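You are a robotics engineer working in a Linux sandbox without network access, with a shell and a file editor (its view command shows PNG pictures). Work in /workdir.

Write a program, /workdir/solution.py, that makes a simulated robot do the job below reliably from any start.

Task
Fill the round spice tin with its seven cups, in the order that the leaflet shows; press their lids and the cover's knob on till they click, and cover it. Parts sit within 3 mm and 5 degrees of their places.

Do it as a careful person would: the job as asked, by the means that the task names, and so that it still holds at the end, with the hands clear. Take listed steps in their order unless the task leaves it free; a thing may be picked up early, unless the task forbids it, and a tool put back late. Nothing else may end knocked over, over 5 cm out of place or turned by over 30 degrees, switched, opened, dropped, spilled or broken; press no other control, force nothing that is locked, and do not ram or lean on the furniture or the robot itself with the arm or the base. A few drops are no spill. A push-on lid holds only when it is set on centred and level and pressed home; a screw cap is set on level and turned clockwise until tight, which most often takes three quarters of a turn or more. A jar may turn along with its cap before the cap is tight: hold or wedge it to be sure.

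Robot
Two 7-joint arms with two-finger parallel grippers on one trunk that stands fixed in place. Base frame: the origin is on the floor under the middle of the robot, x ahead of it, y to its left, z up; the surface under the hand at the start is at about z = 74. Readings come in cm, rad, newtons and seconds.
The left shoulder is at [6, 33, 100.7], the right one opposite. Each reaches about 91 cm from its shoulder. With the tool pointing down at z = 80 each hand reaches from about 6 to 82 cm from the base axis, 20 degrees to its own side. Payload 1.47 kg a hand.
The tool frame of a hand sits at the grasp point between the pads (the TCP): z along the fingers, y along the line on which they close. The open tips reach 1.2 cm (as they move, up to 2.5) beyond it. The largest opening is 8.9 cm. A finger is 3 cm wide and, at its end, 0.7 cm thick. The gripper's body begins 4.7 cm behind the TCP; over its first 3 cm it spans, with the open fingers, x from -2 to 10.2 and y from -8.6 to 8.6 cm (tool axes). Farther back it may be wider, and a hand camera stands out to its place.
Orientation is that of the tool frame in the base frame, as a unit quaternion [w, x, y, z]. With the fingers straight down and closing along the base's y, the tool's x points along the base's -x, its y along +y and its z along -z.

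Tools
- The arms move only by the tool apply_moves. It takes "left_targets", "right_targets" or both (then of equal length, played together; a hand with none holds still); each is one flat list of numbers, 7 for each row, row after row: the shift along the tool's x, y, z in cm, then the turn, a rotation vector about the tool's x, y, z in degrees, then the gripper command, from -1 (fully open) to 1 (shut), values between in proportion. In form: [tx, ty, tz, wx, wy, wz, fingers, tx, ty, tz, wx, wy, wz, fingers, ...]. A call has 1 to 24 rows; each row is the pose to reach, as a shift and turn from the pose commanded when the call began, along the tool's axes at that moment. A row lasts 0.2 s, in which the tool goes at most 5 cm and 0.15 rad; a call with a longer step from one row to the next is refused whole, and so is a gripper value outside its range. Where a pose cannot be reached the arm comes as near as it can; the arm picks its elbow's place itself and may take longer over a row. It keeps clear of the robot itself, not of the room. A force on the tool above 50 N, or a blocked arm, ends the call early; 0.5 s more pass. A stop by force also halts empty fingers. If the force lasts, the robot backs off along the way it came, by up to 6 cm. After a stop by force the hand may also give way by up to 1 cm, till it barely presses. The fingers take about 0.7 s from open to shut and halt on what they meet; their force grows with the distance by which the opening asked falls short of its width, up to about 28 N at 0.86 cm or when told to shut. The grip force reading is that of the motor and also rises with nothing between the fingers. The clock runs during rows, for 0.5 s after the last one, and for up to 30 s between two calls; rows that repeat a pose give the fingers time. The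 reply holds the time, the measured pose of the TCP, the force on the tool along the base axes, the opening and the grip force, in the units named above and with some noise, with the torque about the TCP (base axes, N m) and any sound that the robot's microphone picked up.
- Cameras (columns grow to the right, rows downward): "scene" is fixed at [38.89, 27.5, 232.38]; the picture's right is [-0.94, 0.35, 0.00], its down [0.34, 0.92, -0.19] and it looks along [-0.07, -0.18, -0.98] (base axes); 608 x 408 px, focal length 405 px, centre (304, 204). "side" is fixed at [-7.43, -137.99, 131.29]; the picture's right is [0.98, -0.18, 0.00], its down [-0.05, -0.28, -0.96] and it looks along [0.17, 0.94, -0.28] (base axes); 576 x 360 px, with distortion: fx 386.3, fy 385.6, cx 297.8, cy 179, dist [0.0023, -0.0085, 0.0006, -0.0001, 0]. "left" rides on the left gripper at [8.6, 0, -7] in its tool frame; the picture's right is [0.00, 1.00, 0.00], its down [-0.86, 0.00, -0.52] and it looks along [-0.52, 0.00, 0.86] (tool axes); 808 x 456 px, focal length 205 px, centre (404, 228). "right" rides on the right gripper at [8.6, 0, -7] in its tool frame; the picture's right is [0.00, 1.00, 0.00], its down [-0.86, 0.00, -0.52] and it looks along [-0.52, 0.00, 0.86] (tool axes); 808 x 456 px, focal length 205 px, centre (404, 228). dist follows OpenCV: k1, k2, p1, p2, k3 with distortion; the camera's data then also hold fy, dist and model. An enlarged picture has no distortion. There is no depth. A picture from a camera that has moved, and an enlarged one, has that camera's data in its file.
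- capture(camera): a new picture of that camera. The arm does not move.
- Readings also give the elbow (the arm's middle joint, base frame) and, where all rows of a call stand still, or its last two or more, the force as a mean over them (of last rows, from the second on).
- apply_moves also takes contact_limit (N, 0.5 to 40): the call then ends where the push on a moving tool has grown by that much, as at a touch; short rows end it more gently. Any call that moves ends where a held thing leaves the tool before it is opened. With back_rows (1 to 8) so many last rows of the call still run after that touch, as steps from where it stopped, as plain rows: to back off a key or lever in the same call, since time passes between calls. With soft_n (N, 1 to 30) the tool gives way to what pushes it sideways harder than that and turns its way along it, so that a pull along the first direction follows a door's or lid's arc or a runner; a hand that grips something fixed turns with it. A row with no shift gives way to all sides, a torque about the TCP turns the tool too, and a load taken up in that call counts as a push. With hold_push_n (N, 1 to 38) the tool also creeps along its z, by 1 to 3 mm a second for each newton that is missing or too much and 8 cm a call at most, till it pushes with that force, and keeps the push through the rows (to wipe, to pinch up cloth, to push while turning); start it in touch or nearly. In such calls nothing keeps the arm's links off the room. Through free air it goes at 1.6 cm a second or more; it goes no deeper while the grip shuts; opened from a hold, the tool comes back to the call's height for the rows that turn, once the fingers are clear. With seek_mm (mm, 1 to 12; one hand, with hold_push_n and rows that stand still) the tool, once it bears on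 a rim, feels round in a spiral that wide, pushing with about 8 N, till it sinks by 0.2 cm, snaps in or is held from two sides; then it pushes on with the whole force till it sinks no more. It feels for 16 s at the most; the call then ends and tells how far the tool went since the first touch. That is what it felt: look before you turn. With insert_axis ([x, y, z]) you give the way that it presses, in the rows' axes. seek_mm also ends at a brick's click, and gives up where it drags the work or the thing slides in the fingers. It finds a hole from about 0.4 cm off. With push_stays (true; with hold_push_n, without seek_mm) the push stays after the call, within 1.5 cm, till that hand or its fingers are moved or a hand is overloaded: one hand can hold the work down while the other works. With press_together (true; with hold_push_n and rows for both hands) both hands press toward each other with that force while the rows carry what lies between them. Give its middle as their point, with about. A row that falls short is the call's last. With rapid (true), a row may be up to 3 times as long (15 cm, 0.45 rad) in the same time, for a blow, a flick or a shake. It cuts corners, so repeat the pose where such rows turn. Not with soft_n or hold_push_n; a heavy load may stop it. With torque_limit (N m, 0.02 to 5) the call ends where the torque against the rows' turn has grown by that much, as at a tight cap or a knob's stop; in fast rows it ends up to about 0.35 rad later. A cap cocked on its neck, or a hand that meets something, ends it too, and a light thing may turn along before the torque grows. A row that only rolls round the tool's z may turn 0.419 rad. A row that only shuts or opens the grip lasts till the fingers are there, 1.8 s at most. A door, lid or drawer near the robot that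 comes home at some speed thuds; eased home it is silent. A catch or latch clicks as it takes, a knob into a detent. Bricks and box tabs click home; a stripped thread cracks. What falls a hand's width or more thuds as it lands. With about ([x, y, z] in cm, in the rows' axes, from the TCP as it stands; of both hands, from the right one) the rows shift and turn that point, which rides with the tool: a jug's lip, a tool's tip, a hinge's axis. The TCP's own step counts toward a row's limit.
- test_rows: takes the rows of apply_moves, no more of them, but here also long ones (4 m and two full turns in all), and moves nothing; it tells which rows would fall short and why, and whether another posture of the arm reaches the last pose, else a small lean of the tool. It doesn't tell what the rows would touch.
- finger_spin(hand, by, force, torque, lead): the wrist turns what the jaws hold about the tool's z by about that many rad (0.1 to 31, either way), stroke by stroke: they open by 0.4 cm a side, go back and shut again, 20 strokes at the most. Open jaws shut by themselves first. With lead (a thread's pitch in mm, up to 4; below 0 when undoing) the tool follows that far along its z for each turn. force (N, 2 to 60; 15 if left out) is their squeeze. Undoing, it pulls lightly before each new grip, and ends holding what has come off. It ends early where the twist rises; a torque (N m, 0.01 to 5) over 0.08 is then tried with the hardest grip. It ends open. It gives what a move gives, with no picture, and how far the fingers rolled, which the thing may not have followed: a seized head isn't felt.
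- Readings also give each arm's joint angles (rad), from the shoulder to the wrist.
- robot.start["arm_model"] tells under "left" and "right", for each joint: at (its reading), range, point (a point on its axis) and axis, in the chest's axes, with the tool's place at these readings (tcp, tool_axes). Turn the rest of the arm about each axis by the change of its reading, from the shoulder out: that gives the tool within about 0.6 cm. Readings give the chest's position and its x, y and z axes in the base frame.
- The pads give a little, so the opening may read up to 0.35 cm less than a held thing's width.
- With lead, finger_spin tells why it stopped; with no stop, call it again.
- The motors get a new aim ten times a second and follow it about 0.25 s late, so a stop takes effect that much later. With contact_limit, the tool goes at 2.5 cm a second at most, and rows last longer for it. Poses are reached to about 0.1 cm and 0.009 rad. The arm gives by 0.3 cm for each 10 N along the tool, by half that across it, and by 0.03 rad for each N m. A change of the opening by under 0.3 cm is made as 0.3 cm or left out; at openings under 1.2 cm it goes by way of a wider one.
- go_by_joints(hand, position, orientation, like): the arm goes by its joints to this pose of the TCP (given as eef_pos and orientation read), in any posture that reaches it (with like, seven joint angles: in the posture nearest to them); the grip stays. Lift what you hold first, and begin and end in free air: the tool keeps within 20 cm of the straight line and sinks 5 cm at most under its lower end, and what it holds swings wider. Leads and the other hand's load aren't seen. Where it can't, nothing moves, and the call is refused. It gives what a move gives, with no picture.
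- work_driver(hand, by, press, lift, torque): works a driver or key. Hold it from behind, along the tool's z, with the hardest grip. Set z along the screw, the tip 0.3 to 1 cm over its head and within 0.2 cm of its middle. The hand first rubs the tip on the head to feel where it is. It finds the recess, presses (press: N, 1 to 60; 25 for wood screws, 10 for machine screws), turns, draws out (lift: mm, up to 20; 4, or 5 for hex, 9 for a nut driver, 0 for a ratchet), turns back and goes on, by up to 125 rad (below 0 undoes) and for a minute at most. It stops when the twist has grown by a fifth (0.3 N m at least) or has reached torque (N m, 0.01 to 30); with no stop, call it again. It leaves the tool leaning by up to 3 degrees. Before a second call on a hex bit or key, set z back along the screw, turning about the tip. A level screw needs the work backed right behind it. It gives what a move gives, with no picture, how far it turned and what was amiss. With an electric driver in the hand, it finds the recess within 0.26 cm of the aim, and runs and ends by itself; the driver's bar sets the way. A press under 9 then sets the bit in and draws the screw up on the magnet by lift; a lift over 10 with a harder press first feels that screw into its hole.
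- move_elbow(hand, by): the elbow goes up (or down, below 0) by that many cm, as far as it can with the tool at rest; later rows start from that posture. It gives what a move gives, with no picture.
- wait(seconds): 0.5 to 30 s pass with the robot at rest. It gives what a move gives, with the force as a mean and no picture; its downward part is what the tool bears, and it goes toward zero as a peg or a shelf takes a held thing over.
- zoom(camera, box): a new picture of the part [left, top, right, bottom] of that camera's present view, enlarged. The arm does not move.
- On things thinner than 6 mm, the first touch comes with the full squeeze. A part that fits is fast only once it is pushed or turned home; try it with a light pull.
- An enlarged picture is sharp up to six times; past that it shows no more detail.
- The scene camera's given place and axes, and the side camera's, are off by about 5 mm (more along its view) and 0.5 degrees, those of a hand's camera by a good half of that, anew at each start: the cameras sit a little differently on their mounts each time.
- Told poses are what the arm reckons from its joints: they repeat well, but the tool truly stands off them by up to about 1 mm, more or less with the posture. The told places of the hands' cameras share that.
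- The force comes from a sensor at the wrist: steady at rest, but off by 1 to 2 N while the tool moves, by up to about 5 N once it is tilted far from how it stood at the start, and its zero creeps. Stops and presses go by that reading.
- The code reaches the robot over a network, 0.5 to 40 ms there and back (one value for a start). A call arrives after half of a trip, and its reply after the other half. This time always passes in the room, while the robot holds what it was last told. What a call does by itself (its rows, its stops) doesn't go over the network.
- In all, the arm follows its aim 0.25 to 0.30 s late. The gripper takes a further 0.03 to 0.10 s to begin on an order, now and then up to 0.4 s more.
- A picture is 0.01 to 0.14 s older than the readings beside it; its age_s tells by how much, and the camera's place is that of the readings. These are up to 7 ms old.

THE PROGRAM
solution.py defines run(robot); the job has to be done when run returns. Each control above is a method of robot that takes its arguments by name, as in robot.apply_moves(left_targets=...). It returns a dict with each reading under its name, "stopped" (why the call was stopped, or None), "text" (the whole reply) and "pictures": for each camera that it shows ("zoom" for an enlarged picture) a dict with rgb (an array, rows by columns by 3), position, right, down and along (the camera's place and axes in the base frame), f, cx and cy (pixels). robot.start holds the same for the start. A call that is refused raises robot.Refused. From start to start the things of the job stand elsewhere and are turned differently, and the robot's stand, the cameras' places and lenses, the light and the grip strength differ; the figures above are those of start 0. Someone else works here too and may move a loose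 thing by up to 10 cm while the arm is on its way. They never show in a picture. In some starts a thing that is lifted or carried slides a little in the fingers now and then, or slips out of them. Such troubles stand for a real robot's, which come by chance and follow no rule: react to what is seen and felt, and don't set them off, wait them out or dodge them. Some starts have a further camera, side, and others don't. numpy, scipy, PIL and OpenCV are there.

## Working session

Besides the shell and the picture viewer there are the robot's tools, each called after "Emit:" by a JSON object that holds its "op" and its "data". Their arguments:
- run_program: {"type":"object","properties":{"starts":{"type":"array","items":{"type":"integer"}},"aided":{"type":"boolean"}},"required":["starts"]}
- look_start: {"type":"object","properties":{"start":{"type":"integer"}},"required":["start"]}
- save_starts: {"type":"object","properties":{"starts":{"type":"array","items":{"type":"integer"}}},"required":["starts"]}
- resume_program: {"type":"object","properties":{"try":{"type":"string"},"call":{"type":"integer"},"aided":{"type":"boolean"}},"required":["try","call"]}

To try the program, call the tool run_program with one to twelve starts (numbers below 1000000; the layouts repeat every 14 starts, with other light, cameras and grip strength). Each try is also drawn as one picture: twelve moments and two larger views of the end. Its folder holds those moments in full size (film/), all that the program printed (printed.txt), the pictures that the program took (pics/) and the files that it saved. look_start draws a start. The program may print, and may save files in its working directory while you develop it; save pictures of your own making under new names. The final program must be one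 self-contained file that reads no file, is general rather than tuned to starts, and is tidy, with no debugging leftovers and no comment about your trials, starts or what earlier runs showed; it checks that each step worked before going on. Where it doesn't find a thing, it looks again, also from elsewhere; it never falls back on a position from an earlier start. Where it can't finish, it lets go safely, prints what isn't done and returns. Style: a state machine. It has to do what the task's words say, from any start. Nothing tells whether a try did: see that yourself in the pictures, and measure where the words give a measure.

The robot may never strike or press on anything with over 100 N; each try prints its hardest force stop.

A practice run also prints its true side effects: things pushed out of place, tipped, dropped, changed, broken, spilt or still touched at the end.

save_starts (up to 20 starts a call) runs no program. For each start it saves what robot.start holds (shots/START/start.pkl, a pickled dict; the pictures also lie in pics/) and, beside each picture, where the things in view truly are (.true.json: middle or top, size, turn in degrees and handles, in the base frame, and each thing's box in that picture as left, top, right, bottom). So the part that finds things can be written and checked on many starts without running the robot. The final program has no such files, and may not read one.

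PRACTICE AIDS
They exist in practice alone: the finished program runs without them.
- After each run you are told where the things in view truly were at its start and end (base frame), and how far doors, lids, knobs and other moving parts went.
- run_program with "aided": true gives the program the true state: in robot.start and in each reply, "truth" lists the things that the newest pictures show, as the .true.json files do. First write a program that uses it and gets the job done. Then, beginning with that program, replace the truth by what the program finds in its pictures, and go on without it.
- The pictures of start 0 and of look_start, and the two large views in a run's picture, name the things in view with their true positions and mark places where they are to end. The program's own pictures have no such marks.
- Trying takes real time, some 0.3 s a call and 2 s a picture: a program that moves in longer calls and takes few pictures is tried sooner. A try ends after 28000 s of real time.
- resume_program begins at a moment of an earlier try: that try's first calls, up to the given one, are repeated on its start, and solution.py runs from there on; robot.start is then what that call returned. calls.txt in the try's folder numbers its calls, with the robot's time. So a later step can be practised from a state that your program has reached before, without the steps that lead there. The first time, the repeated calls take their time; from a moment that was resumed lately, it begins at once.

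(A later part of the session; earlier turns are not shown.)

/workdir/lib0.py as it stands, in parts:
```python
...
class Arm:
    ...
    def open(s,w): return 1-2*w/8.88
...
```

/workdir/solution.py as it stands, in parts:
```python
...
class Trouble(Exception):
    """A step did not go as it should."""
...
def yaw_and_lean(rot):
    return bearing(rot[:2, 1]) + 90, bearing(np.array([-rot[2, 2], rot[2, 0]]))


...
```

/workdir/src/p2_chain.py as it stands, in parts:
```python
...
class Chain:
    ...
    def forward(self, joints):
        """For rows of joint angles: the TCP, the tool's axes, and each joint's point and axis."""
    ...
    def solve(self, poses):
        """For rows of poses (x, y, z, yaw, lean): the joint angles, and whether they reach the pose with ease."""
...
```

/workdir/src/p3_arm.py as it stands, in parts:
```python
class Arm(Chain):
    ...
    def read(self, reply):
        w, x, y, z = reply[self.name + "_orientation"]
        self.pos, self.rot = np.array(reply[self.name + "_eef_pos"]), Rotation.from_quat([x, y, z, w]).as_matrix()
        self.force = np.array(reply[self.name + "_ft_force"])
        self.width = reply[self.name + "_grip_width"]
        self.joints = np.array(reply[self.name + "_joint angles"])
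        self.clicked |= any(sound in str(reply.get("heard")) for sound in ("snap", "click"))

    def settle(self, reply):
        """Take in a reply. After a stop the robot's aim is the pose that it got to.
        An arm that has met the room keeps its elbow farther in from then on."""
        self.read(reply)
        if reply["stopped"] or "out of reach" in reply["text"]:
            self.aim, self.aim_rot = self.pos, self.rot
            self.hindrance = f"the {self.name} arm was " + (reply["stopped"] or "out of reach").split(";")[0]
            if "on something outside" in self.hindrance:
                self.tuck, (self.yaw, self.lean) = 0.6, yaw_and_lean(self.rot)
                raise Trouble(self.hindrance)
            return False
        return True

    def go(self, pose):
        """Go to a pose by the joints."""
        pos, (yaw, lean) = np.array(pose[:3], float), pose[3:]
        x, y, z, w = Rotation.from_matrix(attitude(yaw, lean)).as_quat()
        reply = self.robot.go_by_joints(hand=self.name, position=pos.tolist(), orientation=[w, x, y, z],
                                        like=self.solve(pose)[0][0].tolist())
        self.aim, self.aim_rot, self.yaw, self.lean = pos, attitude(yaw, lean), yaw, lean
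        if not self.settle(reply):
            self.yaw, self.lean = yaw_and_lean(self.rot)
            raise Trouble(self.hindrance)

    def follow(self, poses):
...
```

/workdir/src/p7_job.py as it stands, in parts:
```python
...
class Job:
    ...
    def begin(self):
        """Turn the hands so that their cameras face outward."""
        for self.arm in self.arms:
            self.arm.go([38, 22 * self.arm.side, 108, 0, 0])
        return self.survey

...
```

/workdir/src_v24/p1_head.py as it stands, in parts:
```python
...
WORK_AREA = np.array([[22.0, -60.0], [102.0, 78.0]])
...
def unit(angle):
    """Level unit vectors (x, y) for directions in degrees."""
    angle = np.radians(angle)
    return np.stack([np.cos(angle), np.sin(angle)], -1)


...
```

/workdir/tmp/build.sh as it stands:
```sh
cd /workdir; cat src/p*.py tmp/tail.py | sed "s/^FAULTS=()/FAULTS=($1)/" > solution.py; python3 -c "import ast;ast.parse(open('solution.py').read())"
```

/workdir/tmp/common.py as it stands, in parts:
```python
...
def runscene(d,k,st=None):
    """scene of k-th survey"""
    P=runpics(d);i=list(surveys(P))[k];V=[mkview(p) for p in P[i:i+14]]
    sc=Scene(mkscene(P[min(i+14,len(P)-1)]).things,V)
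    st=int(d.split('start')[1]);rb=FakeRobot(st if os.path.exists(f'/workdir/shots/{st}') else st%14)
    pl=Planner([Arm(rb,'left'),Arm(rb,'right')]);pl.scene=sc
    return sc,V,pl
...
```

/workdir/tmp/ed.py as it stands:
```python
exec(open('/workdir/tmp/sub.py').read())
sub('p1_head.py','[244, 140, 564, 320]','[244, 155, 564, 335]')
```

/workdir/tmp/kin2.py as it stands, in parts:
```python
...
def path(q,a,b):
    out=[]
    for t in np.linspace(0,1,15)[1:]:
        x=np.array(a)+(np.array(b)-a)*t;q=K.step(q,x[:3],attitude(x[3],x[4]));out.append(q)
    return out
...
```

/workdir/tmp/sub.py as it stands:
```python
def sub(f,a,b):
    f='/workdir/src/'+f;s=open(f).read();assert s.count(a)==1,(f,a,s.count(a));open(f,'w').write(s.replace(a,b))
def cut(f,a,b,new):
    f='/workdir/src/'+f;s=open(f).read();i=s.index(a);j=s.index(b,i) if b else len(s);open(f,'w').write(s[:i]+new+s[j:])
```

```bash
cd /workdir && cat > tmp/e.py <<'EOF'
exec(open('/workdir/tmp/sub.py').read())
f='p3_arm.py'
cut(f,'    def settle(self','    def go(self','''    def settle(self, reply, strict=False):
        """Take in a reply, and return whether the move ran to its end. If not, the robot's aim is the pose that
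        it got to. An arm that has met the room keeps its elbow farther in from then on."""
        self.read(reply)
        if not reply["stopped"] and "out of reach" not in reply["text"]:
            return True
        self.aim, self.aim_rot = self.pos, self.rot
        self.hindrance = f"the {self.name} arm was " + (reply["stopped"] or "out of reach").split(";")[0]
        if "on something outside" in self.hindrance:
            self.tuck, strict = 0.6, True
        if strict:
            self.yaw, self.lean = yaw_and_lean(self.rot)
            raise Trouble(self.hindrance)
        return False

''')
sub(f,'''        if not self.settle(reply):
            self.yaw, self.lean = yaw_and_lean(self.rot)
            raise Trouble(self.hindrance)
''','''        self.settle(reply, strict=True)
''')
EOF
python3 tmp/e.py && sh tmp/build.sh && grep -n 'strict' solution.py && echo built
```

```text
267:    def settle(self, reply, strict=False):
276:            self.tuck, strict = 0.6, True
277:        if strict:
289:        self.settle(reply, strict=True)
built
```

Emit:
{"op": "run_program", "data": {"starts": [403,404,405,406,407,408,409,410,411,412,413,415]}}

```text
start 403: the program ran to its end; ended at 969 s after 650 calls; force stops 0; side effects: none; picture: runs/034_start403/film.png
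truly, at the start (base frame, cm): turmeric cup middle [74.2, -26.1, 76.0], turned 177.0 degrees; chilli powder cup middle [67.0, -7.0, 76.0], turned 80.0 degrees; urad dal cup middle [31.8, 6.9, 76.0], turned -16.0 degrees; mustard seed cup middle [42.8, 8.8, 76.0], turned -119.0 degrees; masoor dal cup middle [62.4, -24.8, 76.0], turned -81.0 degrees; cardamom cup middle [59.2, -13.1, 76.0], turned -178.0 degrees; cumin cup middle [39.4, -4.1, 76.0], turned 10.0 degrees; big steel cover middle [68.4, 33.4, 75.2], turned 89.0 degrees; window cup lid middle [49.9, 29.2, 75.0], turned -65.0 degrees; window cup lid middle [42.7, 38.0, 75.0], turned -84.0 degrees; window cup lid middle [43.9, 18.0, 75.0], turned 11.0 degrees; window cup lid middle [45.1, -16.3, 75.0], turned 11.0 degrees; window cup lid middle [82.5, -21.2, 75.0], turned -82.0 degrees; window cup lid middle [75.1, 0.5, 75.0], turned 88.0 degrees; window cup lid middle [67.6, -17.5, 75.0], turned -85.0 degrees; black cover knob middle [75.3, -16.7, 75.4], turned -120.0 degrees
truly, at the end (base frame, cm): turmeric cup middle [60.4, 8.5, 76.4], turned -152.0 degrees; chilli powder cup middle [60.2, 2.2, 76.4], turned 146.0 degrees; urad dal cup middle [65.7, 5.2, 76.4], turned -15.0 degrees; mustard seed cup middle [65.8, 11.2, 76.4], turned -57.0 degrees; masoor dal cup middle [60.8, 14.6, 76.4], turned -102.0 degrees; cardamom cup middle [55.2, 11.7, 76.4], turned 118.0 degrees; cumin cup middle [54.8, 5.6, 76.4], turned -16.0 degrees; big steel cover middle [60.4, 8.4, 80.8], turned 64.0 degrees; window cup lid middle [65.8, 11.2, 78.7], turned -80.0 degrees; window cup lid middle [55.2, 11.7, 78.7], turned -115.0 degrees; window cup lid middle [65.7, 5.2, 78.7], turned 8.0 degrees; window cup lid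 middle [60.4, 8.5, 78.7], turned 25.0 degrees; window cup lid middle [60.8, 14.6, 78.7], turned -49.0 degrees; window cup lid middle [54.8, 5.6, 78.7], turned 84.0 degrees; window cup lid middle [60.2, 2.2, 78.7], turned -66.0 degrees; black cover knob middle [60.4, 8.4, 82.3], turned -116.0 degrees
The tin is filled and covered.
calls 650 clock 969.0

start 404: the program ran to its end; ended at 1004 s after 652 calls; force stops 0; side effects: none; picture: runs/034_start404/film.png
truly, at the start (base frame, cm): turmeric cup middle [47.8, -14.3, 76.0], turned 96.0 degrees; chilli powder cup middle [73.3, -5.0, 76.0], turned 95.0 degrees; urad dal cup middle [50.3, -22.8, 76.0], turned 100.0 degrees; mustard seed cup middle [46.4, -2.6, 76.0], turned 116.0 degrees; masoor dal cup middle [61.8, -21.1, 76.0], turned -92.0 degrees; cardamom cup middle [79.2, -19.8, 76.0], turned -131.0 degrees; cumin cup middle [60.1, -5.5, 76.0], turned -34.0 degrees; big steel cover middle [69.8, 34.3, 75.2], turned 95.0 degrees; window cup lid middle [44.4, 32.3, 75.0], turned 111.0 degrees; window cup lid middle [41.5, 41.0, 75.0], turned 160.0 degrees; window cup lid middle [51.2, 42.6, 75.0], turned 143.0 degrees; window cup lid middle [66.2, -13.0, 75.0], turned 99.0 degrees; window cup lid middle [71.6, -23.6, 75.0], turned 100.0 degrees; window cup lid middle [80.6, -6.7, 75.0], turned -172.0 degrees; window cup lid middle [91.2, -19.0, 75.0], turned -74.0 degrees; black cover knob middle [44.5, -24.8, 75.4], turned 63.0 degrees
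truly, at the end (base frame, cm): turmeric cup middle [63.8, 10.2, 76.4], turned 123.0 degrees; chilli powder cup middle [64.5, 4.0, 76.4], turned 162.0 degrees; urad dal cup middle [69.6, 7.7, 76.4], turned 179.0 degrees; mustard seed cup middle [68.9, 13.8, 76.4], turned -170.0 degrees; masoor dal cup middle [63.3, 16.3, 76.4], turned -89.0 degrees; cardamom cup middle [58.3, 12.8, 76.4], turned -4.0 degrees; cumin cup middle [58.9, 6.7, 76.4], turned -38.0 degrees; big steel cover middle [64.0, 10.2, 80.8], turned 73.0 degrees; window cup lid middle [64.5, 4.0, 78.7], turned 85.0 degrees; window cup lid middle [63.8, 10.2, 78.7], turned 125.0 degrees; window cup lid middle [69.6, 7.7, 78.7], turned 109.0 degrees; window cup lid middle [68.9, 13.8, 78.7], turned 119.0 degrees; window cup lid middle [58.9, 6.7, 78.7], turned 129.0 degrees; window cup lid middle [63.3, 16.3, 78.7], turned -151.0 degrees; window cup lid middle [58.3, 12.8, 78.7], turned -29.0 degrees; black cover knob middle [64.0, 10.2, 82.3], turned 120.0 degrees
The tin is filled and covered.
calls 652 clock 1004.5

start 405: the program ran to its end; ended at 967 s after 638 calls; force stops 0; side effects: none; picture: runs/034_start405/film.png
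truly, at the start (base frame, cm): turmeric cup middle [82.5, -13.1, 76.0], turned 103.0 degrees; chilli powder cup middle [68.9, 5.2, 76.0], turned 106.0 degrees; urad dal cup middle [56.0, -11.6, 76.0], turned 138.0 degrees; mustard seed cup middle [37.9, 5.0, 76.0], turned 40.0 degrees; masoor dal cup middle [38.4, 27.8, 76.0], turned 179.0 degrees; cardamom cup middle [57.4, 3.4, 76.0], turned 90.0 degrees; cumin cup middle [49.4, -2.6, 76.0], turned 98.0 degrees; big steel cover middle [61.0, 44.6, 75.2], turned 92.0 degrees; window cup lid middle [42.6, 48.6, 75.0], turned -122.0 degrees; window cup lid middle [55.8, 61.3, 75.0], turned -88.0 degrees; window cup lid middle [38.3, 37.9, 75.0], turned 6.0 degrees; window cup lid middle [66.7, -2.9, 75.0], turned 91.0 degrees; window cup lid middle [68.5, -11.5, 75.0], turned 43.0 degrees; window cup lid middle [41.5, -4.0, 75.0], turned 123.0 degrees; window cup lid middle [80.1, -5.3, 75.0], turned 103.0 degrees; black cover knob middle [55.5, -4.5, 75.4], turned -113.0 degrees
truly, at the end (base frame, cm): turmeric cup middle [58.7, 20.4, 76.4], turned 135.0 degrees; chilli powder cup middle [58.9, 14.3, 76.4], turned -144.0 degrees; urad dal cup middle [64.2, 17.6, 76.4], turned -172.0 degrees; mustard seed cup middle [64.0, 23.7, 76.4], turned 114.0 degrees; masoor dal cup middle [58.7, 26.5, 76.4], turned -81.0 degrees; cardamom cup middle [53.4, 23.3, 76.4], turned 80.0 degrees; cumin cup middle [53.5, 17.2, 76.4], turned 161.0 degrees; big steel cover middle [58.7, 20.4, 80.8], turned 67.0 degrees; window cup lid middle [53.4, 23.3, 78.7], turned -156.0 degrees; window cup lid middle [58.7, 26.5, 78.7], turned -32.0 degrees; window cup lid middle [53.5, 17.2, 78.7], turned 98.0 degrees; window cup lid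 middle [58.7, 20.4, 78.7], turned 108.0 degrees; window cup lid middle [58.9, 14.3, 78.7], turned 66.0 degrees; window cup lid middle [64.2, 17.6, 78.7], turned 155.0 degrees; window cup lid middle [64.0, 23.7, 78.7], turned 134.0 degrees; black cover knob middle [58.7, 20.4, 82.3], turned -90.0 degrees
[call 101] In approach: the urad is not to be seen where it was.
The tin is filled and covered.
calls 638 clock 966.8

start 406: the program ran to its end; ended at 943 s after 624 calls; force stops 0; side effects: none; picture: runs/034_start406/film.png
truly, at the start (base frame, cm): turmeric cup middle [49.8, 9.3, 76.0], turned 69.0 degrees; chilli powder cup middle [79.5, -31.6, 76.0], turned 130.0 degrees; urad dal cup middle [47.4, -14.9, 76.0], turned -18.0 degrees; mustard seed cup middle [48.1, -7.6, 76.0], turned 92.0 degrees; masoor dal cup middle [61.7, -30.0, 76.0], turned 100.0 degrees; cardamom cup middle [34.7, -10.8, 76.0], turned -34.0 degrees; cumin cup middle [48.3, 0.2, 76.0], turned 101.0 degrees; big steel cover middle [71.0, 25.7, 75.2], turned 87.0 degrees; window cup lid middle [53.9, 17.6, 75.0], turned -72.0 degrees; window cup lid middle [41.6, 15.5, 75.0], turned 76.0 degrees; window cup lid middle [53.8, 30.5, 75.0], turned 179.0 degrees; window cup lid middle [91.5, -23.9, 75.0], turned -48.0 degrees; window cup lid middle [63.1, -22.3, 75.0], turned -81.0 degrees; window cup lid middle [71.2, -23.0, 75.0], turned -25.0 degrees; window cup lid middle [62.6, -11.9, 75.0], turned -179.0 degrees; black cover knob middle [76.0, -16.4, 75.4], turned -174.0 degrees
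truly, at the end (base frame, cm): turmeric cup middle [65.1, 2.3, 76.4], turned 71.0 degrees; chilli powder cup middle [65.2, -3.8, 76.4], turned 29.0 degrees; urad dal cup middle [70.5, -0.6, 76.4], turned -15.0 degrees; mustard seed cup middle [70.5, 5.4, 76.4], turned 170.0 degrees; masoor dal cup middle [65.1, 8.5, 76.4], turned -138.0 degrees; cardamom cup middle [59.8, 5.4, 76.4], turned -19.0 degrees; cumin cup middle [59.8, -0.6, 76.4], turned 79.0 degrees; big steel cover middle [65.1, 2.4, 80.8], turned 66.0 degrees; window cup lid middle [65.2, -3.8, 78.7], turned -93.0 degrees; window cup lid middle [59.8, 5.4, 78.7], turned 75.0 degrees; window cup lid middle [70.5, 5.4, 78.7], turned 158.0 degrees; window cup lid middle [65.1, 8.5, 78.7], turned -5.0 degrees; window cup lid middle [59.8, -0.6, 78.7], turned -62.0 degrees; window cup lid middle [70.5, -0.6, 78.7], turned 2.0 degrees; window cup lid middle [65.1, 2.3, 78.7], turned 156.0 degrees; black cover knob middle [65.1, 2.4, 82.3], turned 151.0 degrees
The tin is filled and covered.
calls 624 clock 943.2

start 407: the program ran to its end; ended at 1047 s after 691 calls; force stops 0; side effects: none; picture: runs/034_start407/film.png
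truly, at the start (base frame, cm): turmeric cup middle [45.0, -6.7, 76.0], turned 20.0 degrees; chilli powder cup middle [75.8, -18.5, 76.0], turned 72.0 degrees; urad dal cup middle [35.3, -17.8, 76.0], turned 17.0 degrees; mustard seed cup middle [64.9, -18.2, 76.0], turned 69.0 degrees; masoor dal cup middle [88.7, -38.5, 76.0], turned -166.0 degrees; cardamom cup middle [67.3, -34.1, 76.0], turned 154.0 degrees; cumin cup middle [44.5, -23.5, 76.0], turned 130.0 degrees; big steel cover middle [78.6, 19.2, 75.2], turned 74.0 degrees; window cup lid middle [50.1, 8.3, 75.0], turned 104.0 degrees; window cup lid middle [40.5, 20.3, 75.0], turned -2.0 degrees; window cup lid middle [61.6, 32.4, 75.0], turned 106.0 degrees; window cup lid middle [67.0, -26.9, 75.0], turned 81.0 degrees; window cup lid middle [47.4, -15.6, 75.0], turned 87.0 degrees; window cup lid middle [55.0, -26.9, 75.0], turned 113.0 degrees; window cup lid middle [75.2, -37.3, 75.0], turned -171.0 degrees; black cover knob middle [86.9, -30.4, 75.4], turned 68.0 degrees
truly, at the end (base frame, cm): turmeric cup middle [67.5, -1.5, 76.4], turned 14.0 degrees; chilli powder cup middle [66.3, -7.4, 76.4], turned 91.0 degrees; urad dal cup middle [72.2, -5.5, 76.4], turned 176.0 degrees; mustard seed cup middle [73.4, 0.7, 76.4], turned 82.0 degrees; masoor dal cup middle [68.8, 4.8, 76.4], turned -165.0 degrees; cardamom cup middle [62.9, 2.7, 76.4], turned 103.0 degrees; cumin cup middle [61.7, -3.3, 76.4], turned 123.0 degrees; big steel cover middle [67.6, -1.3, 80.8], turned 56.0 degrees; window cup lid middle [73.4, 0.7, 78.7], turned 108.0 degrees; window cup lid middle [62.9, 2.7, 78.7], turned -10.0 degrees; window cup lid middle [61.7, -3.3, 78.7], turned 73.0 degrees; window cup lid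 middle [66.3, -7.4, 78.7], turned 98.0 degrees; window cup lid middle [67.5, -1.5, 78.7], turned 92.0 degrees; window cup lid middle [72.2, -5.5, 78.7], turned 128.0 degrees; window cup lid middle [68.8, 4.8, 78.7], turned -136.0 degrees; black cover knob middle [67.6, -1.3, 82.3], turned 95.0 degrees
The tin is filled and covered.
calls 691 clock 1046.8

start 408: the program ran to its end; ended at 1066 s after 719 calls; force stops 0; side effects: none; picture: runs/034_start408/film.png
truly, at the start (base frame, cm): turmeric cup middle [45.0, -11.0, 76.0], turned 144.0 degrees; chilli powder cup middle [91.5, -15.7, 76.0], turned 138.0 degrees; urad dal cup middle [51.5, -28.6, 76.0], turned -176.0 degrees; mustard seed cup middle [42.3, 15.1, 76.0], turned -86.0 degrees; masoor dal cup middle [56.0, -19.0, 76.0], turned -145.0 degrees; cardamom cup middle [54.3, -10.8, 76.0], turned 84.0 degrees; cumin cup middle [35.0, -26.2, 76.0], turned 4.0 degrees; big steel cover middle [66.3, 28.9, 75.2], turned 92.0 degrees; window cup lid middle [33.9, 15.9, 75.0], turned 35.0 degrees; window cup lid middle [36.0, 36.4, 75.0], turned -145.0 degrees; window cup lid middle [47.2, 36.8, 75.0], turned 143.0 degrees; window cup lid middle [66.4, -18.6, 75.0], turned 60.0 degrees; window cup lid middle [69.8, -30.3, 75.0], turned 42.0 degrees; window cup lid middle [75.7, -14.6, 75.0], turned 105.0 degrees; window cup lid middle [44.1, -20.8, 75.0], turned -72.0 degrees; black cover knob middle [89.3, -29.8, 75.4], turned -98.0 degrees
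truly, at the end (base frame, cm): turmeric cup middle [59.2, 3.9, 76.4], turned 163.0 degrees; chilli powder cup middle [59.2, -2.2, 76.4], turned -112.0 degrees; urad dal cup middle [64.7, 0.9, 76.4], turned 139.0 degrees; mustard seed cup middle [64.5, 7.1, 76.4], turned -27.0 degrees; masoor dal cup middle [59.2, 10.2, 76.4], turned -73.0 degrees; cardamom cup middle [53.9, 7.1, 76.4], turned 165.0 degrees; cumin cup middle [53.9, 1.0, 76.4], turned 3.0 degrees; big steel cover middle [59.2, 4.0, 80.8], turned 68.0 degrees; window cup lid middle [59.2, -2.2, 78.7], turned 152.0 degrees; window cup lid middle [53.9, 7.1, 78.7], turned 43.0 degrees; window cup lid middle [64.7, 0.9, 78.7], turned 109.0 degrees; window cup lid middle [64.5, 7.1, 78.7], turned 82.0 degrees; window cup lid middle [59.2, 10.2, 78.7], turned 80.0 degrees; window cup lid middle [53.9, 1.0, 78.7], turned 126.0 degrees; window cup lid middle [59.2, 3.9, 78.7], turned -55.0 degrees; black cover knob middle [59.2, 4.0, 82.3], turned -80.0 degrees
[call 218] In approach: the cardamom is not to be seen where it was.
The tin is filled and covered.
calls 719 clock 1065.6

start 409: the program ran to its end; ended at 928 s after 620 calls; force stops 0; side effects: none; picture: runs/034_start409/film.png
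truly, at the start (base frame, cm): turmeric cup middle [78.1, -28.3, 76.0], turned -154.0 degrees; chilli powder cup middle [62.4, -8.1, 76.0], turned 109.0 degrees; urad dal cup middle [49.5, -20.4, 76.0], turned -18.0 degrees; mustard seed cup middle [38.1, 9.8, 76.0], turned -6.0 degrees; masoor dal cup middle [50.9, -27.7, 76.0], turned -88.0 degrees; cardamom cup middle [65.2, -28.2, 76.0], turned 77.0 degrees; cumin cup middle [37.1, -26.8, 76.0], turned -112.0 degrees; big steel cover middle [64.4, 30.3, 75.2], turned 90.0 degrees; window cup lid middle [49.2, 26.2, 75.0], turned 112.0 degrees; window cup lid middle [36.2, 22.8, 75.0], turned 180.0 degrees; window cup lid middle [32.3, 31.9, 75.0], turned -89.0 degrees; window cup lid middle [42.9, -8.3, 75.0], turned 150.0 degrees; window cup lid middle [51.6, -11.3, 75.0], turned -78.0 degrees; window cup lid middle [71.5, -8.8, 75.0], turned 66.0 degrees; window cup lid middle [68.8, -20.9, 75.0], turned -177.0 degrees; black cover knob middle [43.4, -34.6, 75.4], turned -126.0 degrees
truly, at the end (base frame, cm): turmeric cup middle [58.6, 6.6, 76.4], turned -121.0 degrees; chilli powder cup middle [58.5, 0.5, 76.4], turned 41.0 degrees; urad dal cup middle [64.0, 3.5, 76.4], turned 68.0 degrees; mustard seed cup middle [63.9, 9.7, 76.4], turned 57.0 degrees; masoor dal cup middle [58.7, 12.7, 76.4], turned 2.0 degrees; cardamom cup middle [53.2, 9.8, 76.4], turned 52.0 degrees; cumin cup middle [53.1, 3.6, 76.4], turned -106.0 degrees; big steel cover middle [58.6, 6.6, 80.8], turned 66.0 degrees; window cup lid middle [63.9, 9.7, 78.7], turned 99.0 degrees; window cup lid middle [53.2, 9.8, 78.7], turned -62.0 degrees; window cup lid middle [58.7, 12.7, 78.7], turned -107.0 degrees; window cup lid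 middle [53.1, 3.6, 78.7], turned 167.0 degrees; window cup lid middle [58.5, 0.5, 78.7], turned -65.0 degrees; window cup lid middle [58.6, 6.6, 78.7], turned 41.0 degrees; window cup lid middle [64.0, 3.5, 78.7], turned -156.0 degrees; black cover knob middle [58.6, 6.6, 82.3], turned -23.0 degrees
The tin is filled and covered.
calls 620 clock 928.0

start 410: the program ran to its end; ended at 936 s after 638 calls; force stops 0; side effects: none; picture: runs/034_start410/film.png
truly, at the start (base frame, cm): turmeric cup middle [52.2, -3.8, 76.0], turned 126.0 degrees; chilli powder cup middle [67.6, -12.6, 76.0], turned 103.0 degrees; urad dal cup middle [59.1, -19.6, 76.0], turned 95.0 degrees; mustard seed cup middle [46.4, 18.2, 76.0], turned -127.0 degrees; masoor dal cup middle [60.1, -11.4, 76.0], turned 107.0 degrees; cardamom cup middle [49.9, 4.0, 76.0], turned 158.0 degrees; cumin cup middle [80.3, 3.7, 76.0], turned -19.0 degrees; big steel cover middle [68.5, 36.6, 75.2], turned 91.0 degrees; window cup lid middle [51.1, 27.0, 75.0], turned 106.0 degrees; window cup lid middle [37.6, 30.4, 75.0], turned -2.0 degrees; window cup lid middle [40.6, 43.6, 75.0], turned 91.0 degrees; window cup lid middle [51.0, -20.5, 75.0], turned -11.0 degrees; window cup lid middle [76.3, -16.8, 75.0], turned 97.0 degrees; window cup lid middle [77.8, -4.8, 75.0], turned 22.0 degrees; window cup lid middle [92.0, -23.7, 75.0], turned 132.0 degrees; black cover knob middle [45.3, -8.8, 75.4], turned -167.0 degrees
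truly, at the end (base frame, cm): turmeric cup middle [63.8, 13.2, 76.4], turned 145.0 degrees; chilli powder cup middle [64.3, 7.0, 76.4], turned 168.0 degrees; urad dal cup middle [69.5, 10.6, 76.4], turned 99.0 degrees; mustard seed cup middle [69.0, 16.5, 76.4], turned -72.0 degrees; masoor dal cup middle [63.4, 19.4, 76.4], turned 63.0 degrees; cardamom cup middle [58.5, 15.8, 76.4], turned 152.0 degrees; cumin cup middle [58.7, 9.7, 76.4], turned 154.0 degrees; big steel cover middle [63.9, 13.2, 80.8], turned 69.0 degrees; window cup lid middle [63.8, 13.2, 78.7], turned 93.0 degrees; window cup lid middle [69.5, 10.6, 78.7], turned 110.0 degrees; window cup lid middle [63.4, 19.4, 78.7], turned 61.0 degrees; window cup lid middle [69.0, 16.5, 78.7], turned 24.0 degrees; window cup lid middle [64.3, 7.0, 78.7], turned 118.0 degrees; window cup lid middle [58.7, 9.7, 78.7], turned 39.0 degrees; window cup lid middle [58.5, 15.8, 78.7], turned -170.0 degrees; black cover knob middle [63.9, 13.2, 82.3], turned -140.0 degrees
The tin is filled and covered.
calls 638 clock 935.9

start 411: the program ran to its end; ended at 962 s after 652 calls; force stops 0; side effects: none; picture: runs/034_start411/film.png
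truly, at the start (base frame, cm): turmeric cup middle [74.2, -14.3, 76.0], turned 116.0 degrees; chilli powder cup middle [82.8, -17.7, 76.0], turned -45.0 degrees; urad dal cup middle [35.4, -9.5, 76.0], turned 133.0 degrees; mustard seed cup middle [45.3, 9.5, 76.0], turned 100.0 degrees; masoor dal cup middle [37.2, 3.4, 76.0], turned 143.0 degrees; cardamom cup middle [58.4, 3.6, 76.0], turned 78.0 degrees; cumin cup middle [55.2, -16.7, 76.0], turned 155.0 degrees; big steel cover middle [67.7, 39.2, 75.2], turned 89.0 degrees; window cup lid middle [62.0, 57.4, 75.0], turned 138.0 degrees; window cup lid middle [50.9, 34.2, 75.0], turned 92.0 degrees; window cup lid middle [34.8, 43.0, 75.0], turned -1.0 degrees; window cup lid middle [73.7, -0.6, 75.0], turned -31.0 degrees; window cup lid middle [44.7, -15.1, 75.0], turned 92.0 degrees; window cup lid middle [47.2, -0.9, 75.0], turned 37.0 degrees; window cup lid middle [55.8, -8.6, 75.0], turned 113.0 degrees; black cover knob middle [76.8, 9.9, 75.4], turned 19.0 degrees
truly, at the end (base frame, cm): turmeric cup middle [60.3, 17.8, 76.4], turned 144.0 degrees; chilli powder cup middle [60.2, 11.6, 76.4], turned 60.0 degrees; urad dal cup middle [65.7, 14.5, 76.4], turned 144.0 degrees; mustard seed cup middle [65.9, 20.6, 76.4], turned 154.0 degrees; masoor dal cup middle [60.8, 24.0, 76.4], turned 93.0 degrees; cardamom cup middle [55.2, 21.2, 76.4], turned 101.0 degrees; cumin cup middle [55.0, 15.0, 76.4], turned 118.0 degrees; big steel cover middle [60.4, 17.8, 80.8], turned 68.0 degrees; window cup lid middle [60.8, 24.0, 78.7], turned -136.0 degrees; window cup lid middle [65.7, 14.5, 78.7], turned 73.0 degrees; window cup lid middle [55.2, 21.2, 78.7], turned -174.0 degrees; window cup lid middle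 [55.0, 15.0, 78.7], turned -25.0 degrees; window cup lid middle [65.9, 20.6, 78.7], turned 114.0 degrees; window cup lid middle [60.3, 17.8, 78.7], turned 61.0 degrees; window cup lid middle [60.2, 11.6, 78.7], turned 131.0 degrees; black cover knob middle [60.4, 17.8, 82.3], turned 126.0 degrees
[call 302] In approach: the lid is not to be seen where it was.
The tin is filled and covered.
calls 652 clock 961.5

start 412: the program ran to its end; ended at 919 s after 615 calls; force stops 0; side effects: none; picture: runs/034_start412/film.png
truly, at the start (base frame, cm): turmeric cup middle [71.7, 18.2, 76.0], turned 96.0 degrees; chilli powder cup middle [64.2, 7.9, 76.0], turned -77.0 degrees; urad dal cup middle [59.7, 0.1, 76.0], turned 97.0 degrees; mustard seed cup middle [53.9, 16.1, 76.0], turned 108.0 degrees; masoor dal cup middle [42.4, 4.5, 76.0], turned -171.0 degrees; cardamom cup middle [63.1, 15.2, 76.0], turned 88.0 degrees; cumin cup middle [57.4, 6.8, 76.0], turned 107.0 degrees; big steel cover middle [65.7, 57.1, 75.2], turned 101.0 degrees; window cup lid middle [38.1, 60.0, 75.0], turned -152.0 degrees; window cup lid middle [44.6, 29.9, 75.0], turned 38.0 degrees; window cup lid middle [44.3, 44.0, 75.0], turned -8.0 degrees; window cup lid middle [73.9, 10.0, 75.0], turned 111.0 degrees; window cup lid middle [69.0, -1.6, 75.0], turned 81.0 degrees; window cup lid middle [80.5, 18.1, 75.0], turned 107.0 degrees; window cup lid middle [38.5, 15.3, 75.0], turned 158.0 degrees; black cover knob middle [87.5, 7.7, 75.4], turned -98.0 degrees
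truly, at the end (base frame, cm): turmeric cup middle [62.0, 31.7, 76.4], turned 107.0 degrees; chilli powder cup middle [63.2, 25.6, 76.4], turned -138.0 degrees; urad dal cup middle [67.9, 29.7, 76.4], turned 97.0 degrees; mustard seed cup middle [66.7, 35.8, 76.4], turned 164.0 degrees; masoor dal cup middle [60.8, 37.7, 76.4], turned 148.0 degrees; cardamom cup middle [56.2, 33.6, 76.4], turned 78.0 degrees; cumin cup middle [57.4, 27.7, 76.4], turned 159.0 degrees; big steel cover middle [62.1, 31.6, 80.8], turned 78.0 degrees; window cup lid middle [60.8, 37.7, 78.7], turned 172.0 degrees; window cup lid middle [63.2, 25.6, 78.7], turned 35.0 degrees; window cup lid middle [56.2, 33.6, 78.7], turned -23.0 degrees; window cup lid middle [57.4, 27.7, 78.7], turned 124.0 degrees; window cup lid middle [66.7, 35.8, 78.7], turned 133.0 degrees; window cup lid middle [67.9, 29.7, 78.7], turned 114.0 degrees; window cup lid middle [62.0, 31.7, 78.7], turned -174.0 degrees; black cover knob middle [62.1, 31.6, 82.3], turned -132.0 degrees
[call 148] In approach: the cumin is not to be seen where it was.
The tin is filled and covered.
calls 615 clock 919.4

start 413: the program ran to its end; ended at 1010 s after 668 calls; force stops 0; side effects: none; picture: runs/034_start413/film.png
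truly, at the start (base frame, cm): turmeric cup middle [43.2, -1.2, 76.0], turned -31.0 degrees; chilli powder cup middle [67.7, -22.5, 76.0], turned 91.0 degrees; urad dal cup middle [32.9, -0.6, 76.0], turned 14.0 degrees; mustard seed cup middle [49.6, 25.4, 76.0], turned -140.0 degrees; masoor dal cup middle [58.2, -22.0, 76.0], turned 81.0 degrees; cardamom cup middle [31.4, -13.4, 76.0], turned 9.0 degrees; cumin cup middle [48.3, -13.4, 76.0], turned 159.0 degrees; big steel cover middle [68.2, 33.1, 75.2], turned 89.0 degrees; window cup lid middle [37.2, 20.4, 75.0], turned -51.0 degrees; window cup lid middle [57.8, 48.3, 75.0], turned -71.0 degrees; window cup lid middle [45.7, 43.1, 75.0], turned 75.0 degrees; window cup lid middle [60.6, -13.8, 75.0], turned -26.0 degrees; window cup lid middle [45.0, -21.4, 75.0], turned -168.0 degrees; window cup lid middle [74.7, -5.1, 75.0], turned 97.0 degrees; window cup lid middle [73.9, -15.8, 75.0], turned -178.0 degrees; black cover knob middle [87.4, -18.2, 75.4], turned 153.0 degrees
truly, at the end (base frame, cm): turmeric cup middle [59.8, 9.6, 76.4], turned -12.0 degrees; chilli powder cup middle [59.8, 3.4, 76.4], turned 157.0 degrees; urad dal cup middle [65.3, 6.6, 76.4], turned 21.0 degrees; mustard seed cup middle [65.4, 12.6, 76.4], turned -96.0 degrees; masoor dal cup middle [60.0, 15.8, 76.4], turned 41.0 degrees; cardamom cup middle [54.5, 12.8, 76.4], turned 20.0 degrees; cumin cup middle [54.5, 6.6, 76.4], turned 152.0 degrees; big steel cover middle [59.9, 9.6, 80.8], turned 66.0 degrees; window cup lid middle [60.0, 15.8, 78.7], turned -46.0 degrees; window cup lid middle [54.5, 12.8, 78.7], turned -5.0 degrees; window cup lid middle [54.5, 6.6, 78.7], turned 32.0 degrees; window cup lid middle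 [59.8, 9.6, 78.7], turned -8.0 degrees; window cup lid middle [65.4, 12.6, 78.7], turned 176.0 degrees; window cup lid middle [59.8, 3.4, 78.7], turned 95.0 degrees; window cup lid middle [65.3, 6.6, 78.7], turned -159.0 degrees; black cover knob middle [59.9, 9.6, 82.3], turned -178.0 degrees
The tin is filled and covered.
calls 668 clock 1010.0

start 415: the program ran to its end; ended at 908 s after 607 calls; force stops 0; side effects: none; picture: runs/034_start415/film.png
truly, at the start (base frame, cm): turmeric cup middle [39.7, 16.1, 76.0], turned 155.0 degrees; chilli powder cup middle [67.1, -1.1, 76.0], turned 98.0 degrees; urad dal cup middle [45.0, -10.4, 76.0], turned -31.0 degrees; mustard seed cup middle [44.2, -0.1, 76.0], turned -12.0 degrees; masoor dal cup middle [55.6, -18.6, 76.0], turned -90.0 degrees; cardamom cup middle [70.6, -22.1, 76.0], turned -82.0 degrees; cumin cup middle [35.0, -5.7, 76.0], turned 7.0 degrees; big steel cover middle [69.4, 42.7, 75.2], turned 86.0 degrees; window cup lid middle [47.8, 36.8, 75.0], turned 85.0 degrees; window cup lid middle [55.3, 52.2, 75.0], turned 3.0 degrees; window cup lid middle [40.0, 26.1, 75.0], turned -2.0 degrees; window cup lid middle [80.8, -19.7, 75.0], turned 179.0 degrees; window cup lid middle [55.9, -8.2, 75.0], turned -127.0 degrees; window cup lid middle [65.0, -9.1, 75.0], turned 58.0 degrees; window cup lid middle [75.1, -10.4, 75.0], turned 72.0 degrees; black cover knob middle [58.5, -0.2, 75.4], turned 82.0 degrees
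truly, at the end (base frame, cm): turmeric cup middle [61.4, 14.2, 76.4], turned 163.0 degrees; chilli powder cup middle [61.2, 8.1, 76.4], turned 128.0 degrees; urad dal cup middle [66.7, 10.9, 76.4], turned -31.0 degrees; mustard seed cup middle [67.0, 17.0, 76.4], turned 59.0 degrees; masoor dal cup middle [61.9, 20.4, 76.4], turned -134.0 degrees; cardamom cup middle [56.3, 17.6, 76.4], turned -130.0 degrees; cumin cup middle [56.1, 11.4, 76.4], turned -22.0 degrees; big steel cover middle [61.6, 14.2, 80.8], turned 59.0 degrees; window cup lid middle [66.7, 10.9, 78.7], turned 60.0 degrees; window cup lid middle [61.9, 20.4, 78.7], turned 67.0 degrees; window cup lid middle [67.0, 17.0, 78.7], turned -3.0 degrees; window cup lid middle [56.1, 11.4, 78.7], turned -150.0 degrees; window cup lid middle [61.2, 8.1, 78.7], turned -112.0 degrees; window cup lid middle [61.4, 14.2, 78.7], turned 74.0 degrees; window cup lid middle [56.3, 17.6, 78.7], turned 127.0 degrees; black cover knob middle [61.6, 14.2, 82.3], turned 136.0 degrees
The tin is filled and covered.
calls 607 clock 908.0
```

```bash
cd /workdir && cp -r src src_v25 && cat > tmp/w.py <<'EOF'
exec(open('/workdir/tmp/common.py').read())
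import re
def joints(d,h):
    R=[];st=''
    for l in open(f'runs/{d}/log.txt'):
        if l.startswith('=='): st=' '.join(l.split()[1:3])
        m=re.match(r'(\d+) [\d.]+ (\w+) '+h+r' \[(.*?)\].* q \[(.*?)\]',l)
        if m: R.append((int(m[1]),m[2],st,m[3],[float(x) for x in m[4].split()]))
    return R
def wall(sc):
    # the table's left edge, from the bare map
    xs=np.arange(sc.bare.shape[0]);pts=[]
    for i in xs:
        j=np.flatnonzero(sc.bare[i]>1.0)
        if len(j): pts.append(WORK_AREA[0]+sc.CELL*np.array([i,j.max()+2.5]))
    pts=np.array(pts);best=None
    for a in np.arange(-35,35,.5):
        n=unit(a+90);d=pts@n
        for c in np.unique(d.round(0)):
            k=(abs(d-c)<.7).sum()-3*(d>c+1.5).sum()
            if best is None or k>best[0]: best=(k,a,d[abs(d-c)<.7].mean())
    return best
def margin(a,Q,w):
    _,_,p,ax=a.forward(np.array(Q));n=unit(w[1]+90)
    return w[2]-np.max([(p[:,3]+k*ax[:,3])[:,:2]@n for k in (0,10)],0)
for d in sorted(os.path.basename(x) for x in glob.glob('runs/'+sys.argv[1]+'_*')):
    sc,V,pl=runscene(d,0);w=wall(sc);out=f'{d} wall {w[0]} {w[1]} {w[2]:.1f}'
    for a in pl.arms:
        R=joints(d,a.name[0]);Q=np.array([r[4] for r in R]);sw=a.forward(Q)[3][:,3,2]*a.side
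        out+=f' | {a.name[0]} tucks {sum(r[1]=="move_" for r in R)} sw {sw.min():.2f}..{sw.max():.2f} q3 {Q[:,3].max():.2f}'
        if a.side>0:
            m=margin(a,Q,w);i=m.argmin();out+=f' margin {m[i]:.1f} {R[i][:3]} start {margin(a,[a.rest],w)[0]:.1f}'
            if int(d[9:])%14==12: out+=f' CONTACT {margin(a,[[-1.529, 0.091, 1.314, 2.634, -0.239, 0.49, 0.213]],w)[0]:.1f}'
            if int(d[9:])%14==0: out+=f' CONTACT {margin(a,[[0.38,-0.37,0.04,2.05,0.08,1.47,-1.55]],w)[0]:.1f}'
    print(out)
EOF
OMP_NUM_THREADS=1 python3 tmp/w.py 034
```

```text
034_start403 wall 193 -2.5 54.2 | l tucks 4 sw 0.34..0.63 q3 2.58 margin 20.6 (635, 'apply', 'grasp cover') start 7.4 | r tucks 3 sw 0.35..0.59 q3 2.52
034_start404 wall 195 5.0 47.8 | l tucks 2 sw 0.27..0.54 q3 2.60 margin 14.8 (391, 'apply', 'approach lid') start 5.0 CONTACT 2.2 | r tucks 1 sw 0.36..0.61 q3 2.53
034_start405 wall 150 0.5 63.0 | l tucks 4 sw 0.28..0.57 q3 2.70 margin 26.9 (532, 'apply', 'approach lid') start 8.3 | r tucks 0 sw 0.36..0.56 q3 2.44
034_start406 wall 185 -0.5 46.1 | l tucks 1 sw 0.33..0.61 q3 2.50 margin 13.6 (181, 'go_by', 'look cardamom') start 2.5 CONTACT 2.0 | r tucks 0 sw 0.36..0.64 q3 2.50
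034_start407 wall 159 -11.0 54.7 | l tucks 1 sw 0.34..0.56 q3 2.60 margin 15.3 (637, 'apply', 'set_down knob') start 10.1 | r tucks 3 sw 0.31..0.65 q3 2.69
034_start408 wall 174 0.0 47.1 | l tucks 4 sw 0.33..0.59 q3 2.68 margin 13.9 (411, 'apply', 'approach lid') start 5.5 | r tucks 3 sw 0.31..0.61 q3 2.61
034_start409 wall 192 -0.5 50.2 | l tucks 4 sw 0.28..0.58 q3 2.70 margin 15.8 (503, 'apply', 'approach lid') start 6.2 | r tucks 1 sw 0.36..0.57 q3 2.81
034_start410 wall 196 4.5 51.2 | l tucks 3 sw 0.29..0.55 q3 2.70 margin 17.9 (335, 'apply', 'approach lid') start 6.3 | r tucks 0 sw 0.36..0.60 q3 2.51
034_start411 wall 183 -3.0 63.9 | l tucks 2 sw 0.35..0.63 q3 2.66 margin 25.3 (550, 'apply', 'approach lid') start 9.6 | r tucks 2 sw 0.34..0.55 q3 2.58
034_start412 wall 139 10.5 63.1 | l tucks 4 sw 0.32..0.67 q3 2.58 margin 29.7 (506, 'apply', 'approach lid') start 5.9 | r tucks 0 sw 0.36..0.46 q3 2.44
034_start413 wall 196 -0.5 53.2 | l tucks 3 sw 0.26..0.58 q3 2.70 margin 18.7 (482, 'go_by', 'look lid') start 4.1 | r tucks 2 sw 0.32..0.65 q3 2.65
034_start415 wall 188 -3.0 60.3 | l tucks 3 sw 0.34..0.57 q3 2.66 margin 21.5 (582, 'go_by', 'look cover') start 52.4 | r tucks 1 sw 0.36..0.57 q3 2.48
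```

```bash
cd /workdir && sed '/^for d in sorted/,$d' tmp/w.py > tmp/w2.py && cat >> tmp/w2.py <<'EOF'
for d in sorted(os.path.basename(x) for x in glob.glob('runs/034_*')+glob.glob('runs/033_start402')):
    sc,V,pl=runscene(d,0);w=wall(sc);a=pl.arms[0]
    q=a.solve([38,22,108,0,0])[0][0];t=np.array([0,.02,.05,.1,.2,.3,.5,.7,1])[:,None]
    print(int(d[9:])%14,a.rest[:4],margin(a,a.rest+t*(q-a.rest),w).round(1))
EOF
OMP_NUM_THREADS=1 python3 tmp/w2.py
```

```text
10 [ 1.6  -0.76 -0.93  2.17] [ 6.9  6.7  6.5  6.4  7.1  8.7 14.8 23.3 35.7]
11 [ 0.92 -0.3  -0.45  2.04] [ 7.4  7.3  7.2  7.1  7.4  8.2 11.3 16.3 25.8]
12 [ 0.85 -0.21 -0.35  2.01] [ 5.   4.8  4.5  4.1  3.7  3.8  5.6  9.7 18.8]
13 [ 1.2  -0.64 -0.66  2.1 ] [ 8.3  8.3  8.5  8.8 10.  11.8 17.  23.8 34.2]
0 [ 0.73 -0.29 -0.09  1.98] [ 2.5  2.4  2.3  2.2  2.2  2.8  5.2  9.3 17.5]
1 [ 0.82 -0.18 -0.33  2.08] [10.1  9.9  9.8  9.6  9.8 10.4 13.3 18.2 27.5]
2 [ 0.7  -0.13 -0.19  2.01] [ 5.5  5.3  5.   4.6  4.1  4.1  5.9  9.7 18.4]
3 [ 0.95 -0.2  -0.46  2.09] [ 6.2  6.   5.7  5.3  4.9  5.1  7.3 11.8 21.6]
4 [ 0.62 -0.32 -0.22  2.07] [ 6.3  6.2  6.2  6.3  6.6  7.4 10.1 14.2 22.2]
5 [ 1.12 -0.6  -0.62  2.09] [ 9.6  9.7  9.9 10.4 11.8 13.8 19.1 25.6 35.6]
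6 [ 1.53 -0.97 -1.    2.17] [ 5.9  5.6  5.2  4.8  4.9  6.2 12.1 20.9 33.9]
7 [ 1.28 -0.37 -0.76  2.13] [ 4.1  4.   3.8  3.5  3.5  4.2  7.5 13.3 24.6]
9 [-1.84 -1.39  0.83  2.07] [52.4 52.6 52.8 52.7 51.6 50.  45.7 40.3 31.9]
```

```bash
cd /workdir && sed '/^for d in sorted/,$d' tmp/w.py > tmp/w2.py && cat >> tmp/w2.py <<'EOF'
for d in sorted(os.path.basename(x) for x in glob.glob('runs/034_*')+glob.glob('runs/033_start40[02]')):
    sc,V,pl=runscene(d,0);w=wall(sc);a=pl.arms[0];t=np.linspace(0,1,41)[:,None];o=[]
    for P in ([38,22,108,0,0],[*a.pos,0,0],[36,14,108,0,0],[32,22,108,0,0],[28,22,108,0,0],[30,18,110,0,0],[44,16,108,0,0]):
        q,ok=a.solve(P);Q=a.rest+t*(q[0]-a.rest);m=margin(a,Q,w);o.append(f'{m.min()-m[0]:.1f}{"" if ok[0] else "!"}/{a.forward(Q)[0][:,1].min()-a.pos[1]:.0f}')
    print(int(d[9:])%14,a.pos,pl.arms[1].pos,*o)
EOF
OMP_NUM_THREADS=1 python3 tmp/w2.py
```

```text
8 [ 37.48  11.19 109.02] [ 42.31 -18.75 106.6 ] -0.4/-0 -0.0/-0 -0.2/-0 -1.2/-0 -1.8/-0 -1.2/-0 0.0/-0
10 [ 41.13  21.23 103.52] [ 45.27  -9.61 105.04] -0.4/0 -0.2/-0 -0.2/-7 -0.8/0 -1.2/0 -0.8/-3 -0.1/-5
11 [ 42.9   17.45 106.2 ] [ 42.88 -17.39 102.93] -0.2/0 0.0/-0 -0.1/-3 -0.8/0 -1.2/0 -0.8/0 0.0/-1
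12 [ 43.92  14.54 104.92] [ 42.36 -18.67 107.6 ] -1.4/0 -0.2/-0 -1.0/-1 -2.3/0 -3.1/0 -2.4/0 -0.3/0
13 [ 39.21  24.55 109.26] [ 43.49 -15.8  105.17] 0.0/-3 0.0/-0 0.0/-11 -0.0/-3 -0.2/-3 -0.0/-7 0.0/-9
0 [ 37.86  10.07 109.22] [ 43.12 -16.8  106.77] -0.4/-0 -0.0/-0 -0.2/-0 -1.0/-0 -1.5/-0 -1.0/-0 0.0/-0
1 [ 44.11  13.85 101.53] [ 44.85 -36.18 100.71] -0.4/0 0.0/-0 -0.3/0 -0.9/0 -1.2/0 -0.9/0 -0.0/0
2 [ 44.68  11.86 102.52] [ 40.48 -22.48 105.41] -1.5/0 -0.3/-0 -1.2/0 -2.2/0 -2.8/0 -2.3/0 -0.6/0
3 [ 44.1   14.17 101.33] [ 40.38 -32.03 109.18] -1.3/0 -0.2/-0 -1.0/-0 -2.2/0 -2.9/0 -2.2/0 -0.4/0
4 [ 42.13  19.12 106.58] [ 45.07 -10.09 103.87] -0.0/-0 0.0/-0 0.0/-5 -0.4/-0 -0.8/-0 -0.4/-1 0.0/-3
5 [ 39.15  24.7  109.53] [ 44.91 -11.16 100.69] 0.0/-3 0.0/-0 0.0/-11 0.0/-3 -0.0/-3 0.0/-7 0.0/-9
6 [ 43.31  31.27 102.04] [ 45.23  -9.9  100.26] -1.2/-9 -1.1/-2 -0.9/-17 -1.6/-9 -2.0/-9 -1.5/-13 -0.8/-15
7 [ 43.    17.12 102.42] [ 42.43 -18.38 108.33] -0.7/-0 -0.1/-0 -0.4/-3 -1.5/-0 -2.2/-0 -1.5/-0 -0.1/-1
9 [ 42.01  33.05 105.42] [ 37.95  -9.59 108.18] -20.5/-11 -18.7/-0 -23.1/-19 -20.1/-11 -19.6/-11 -22.0/-15 -21.7/-17
```

```bash
cd /workdir && cat > tmp/e.py <<'EOF'
exec(open('/workdir/tmp/sub.py').read())
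sub('p7_job.py','''        """Turn the hands so that their cameras face outward."""
        for self.arm in self.arms:
            self.arm.go([38, 22 * self.arm.side, 108, 0, 0])
''','''        """Turn the elbows in, and the hands so that their cameras face outward."""
        for self.arm in self.arms:
            self.arm.go([*self.arm.pos, 0, 0])
''')
EOF
python3 tmp/e.py && sh tmp/build.sh && cat >> solution.py <<'EOF'
def prepare(job):
    for a in job.arms: a.tuck=0.6
EOF
tail -3 solution.py | cut -c1-80
```

```text
        pickle.dump(spy.pics[:150],open('pics.pkl','wb'));pickle.dump(spy.pics[1
def prepare(job):
    for a in job.arms: a.tuck=0.6
```

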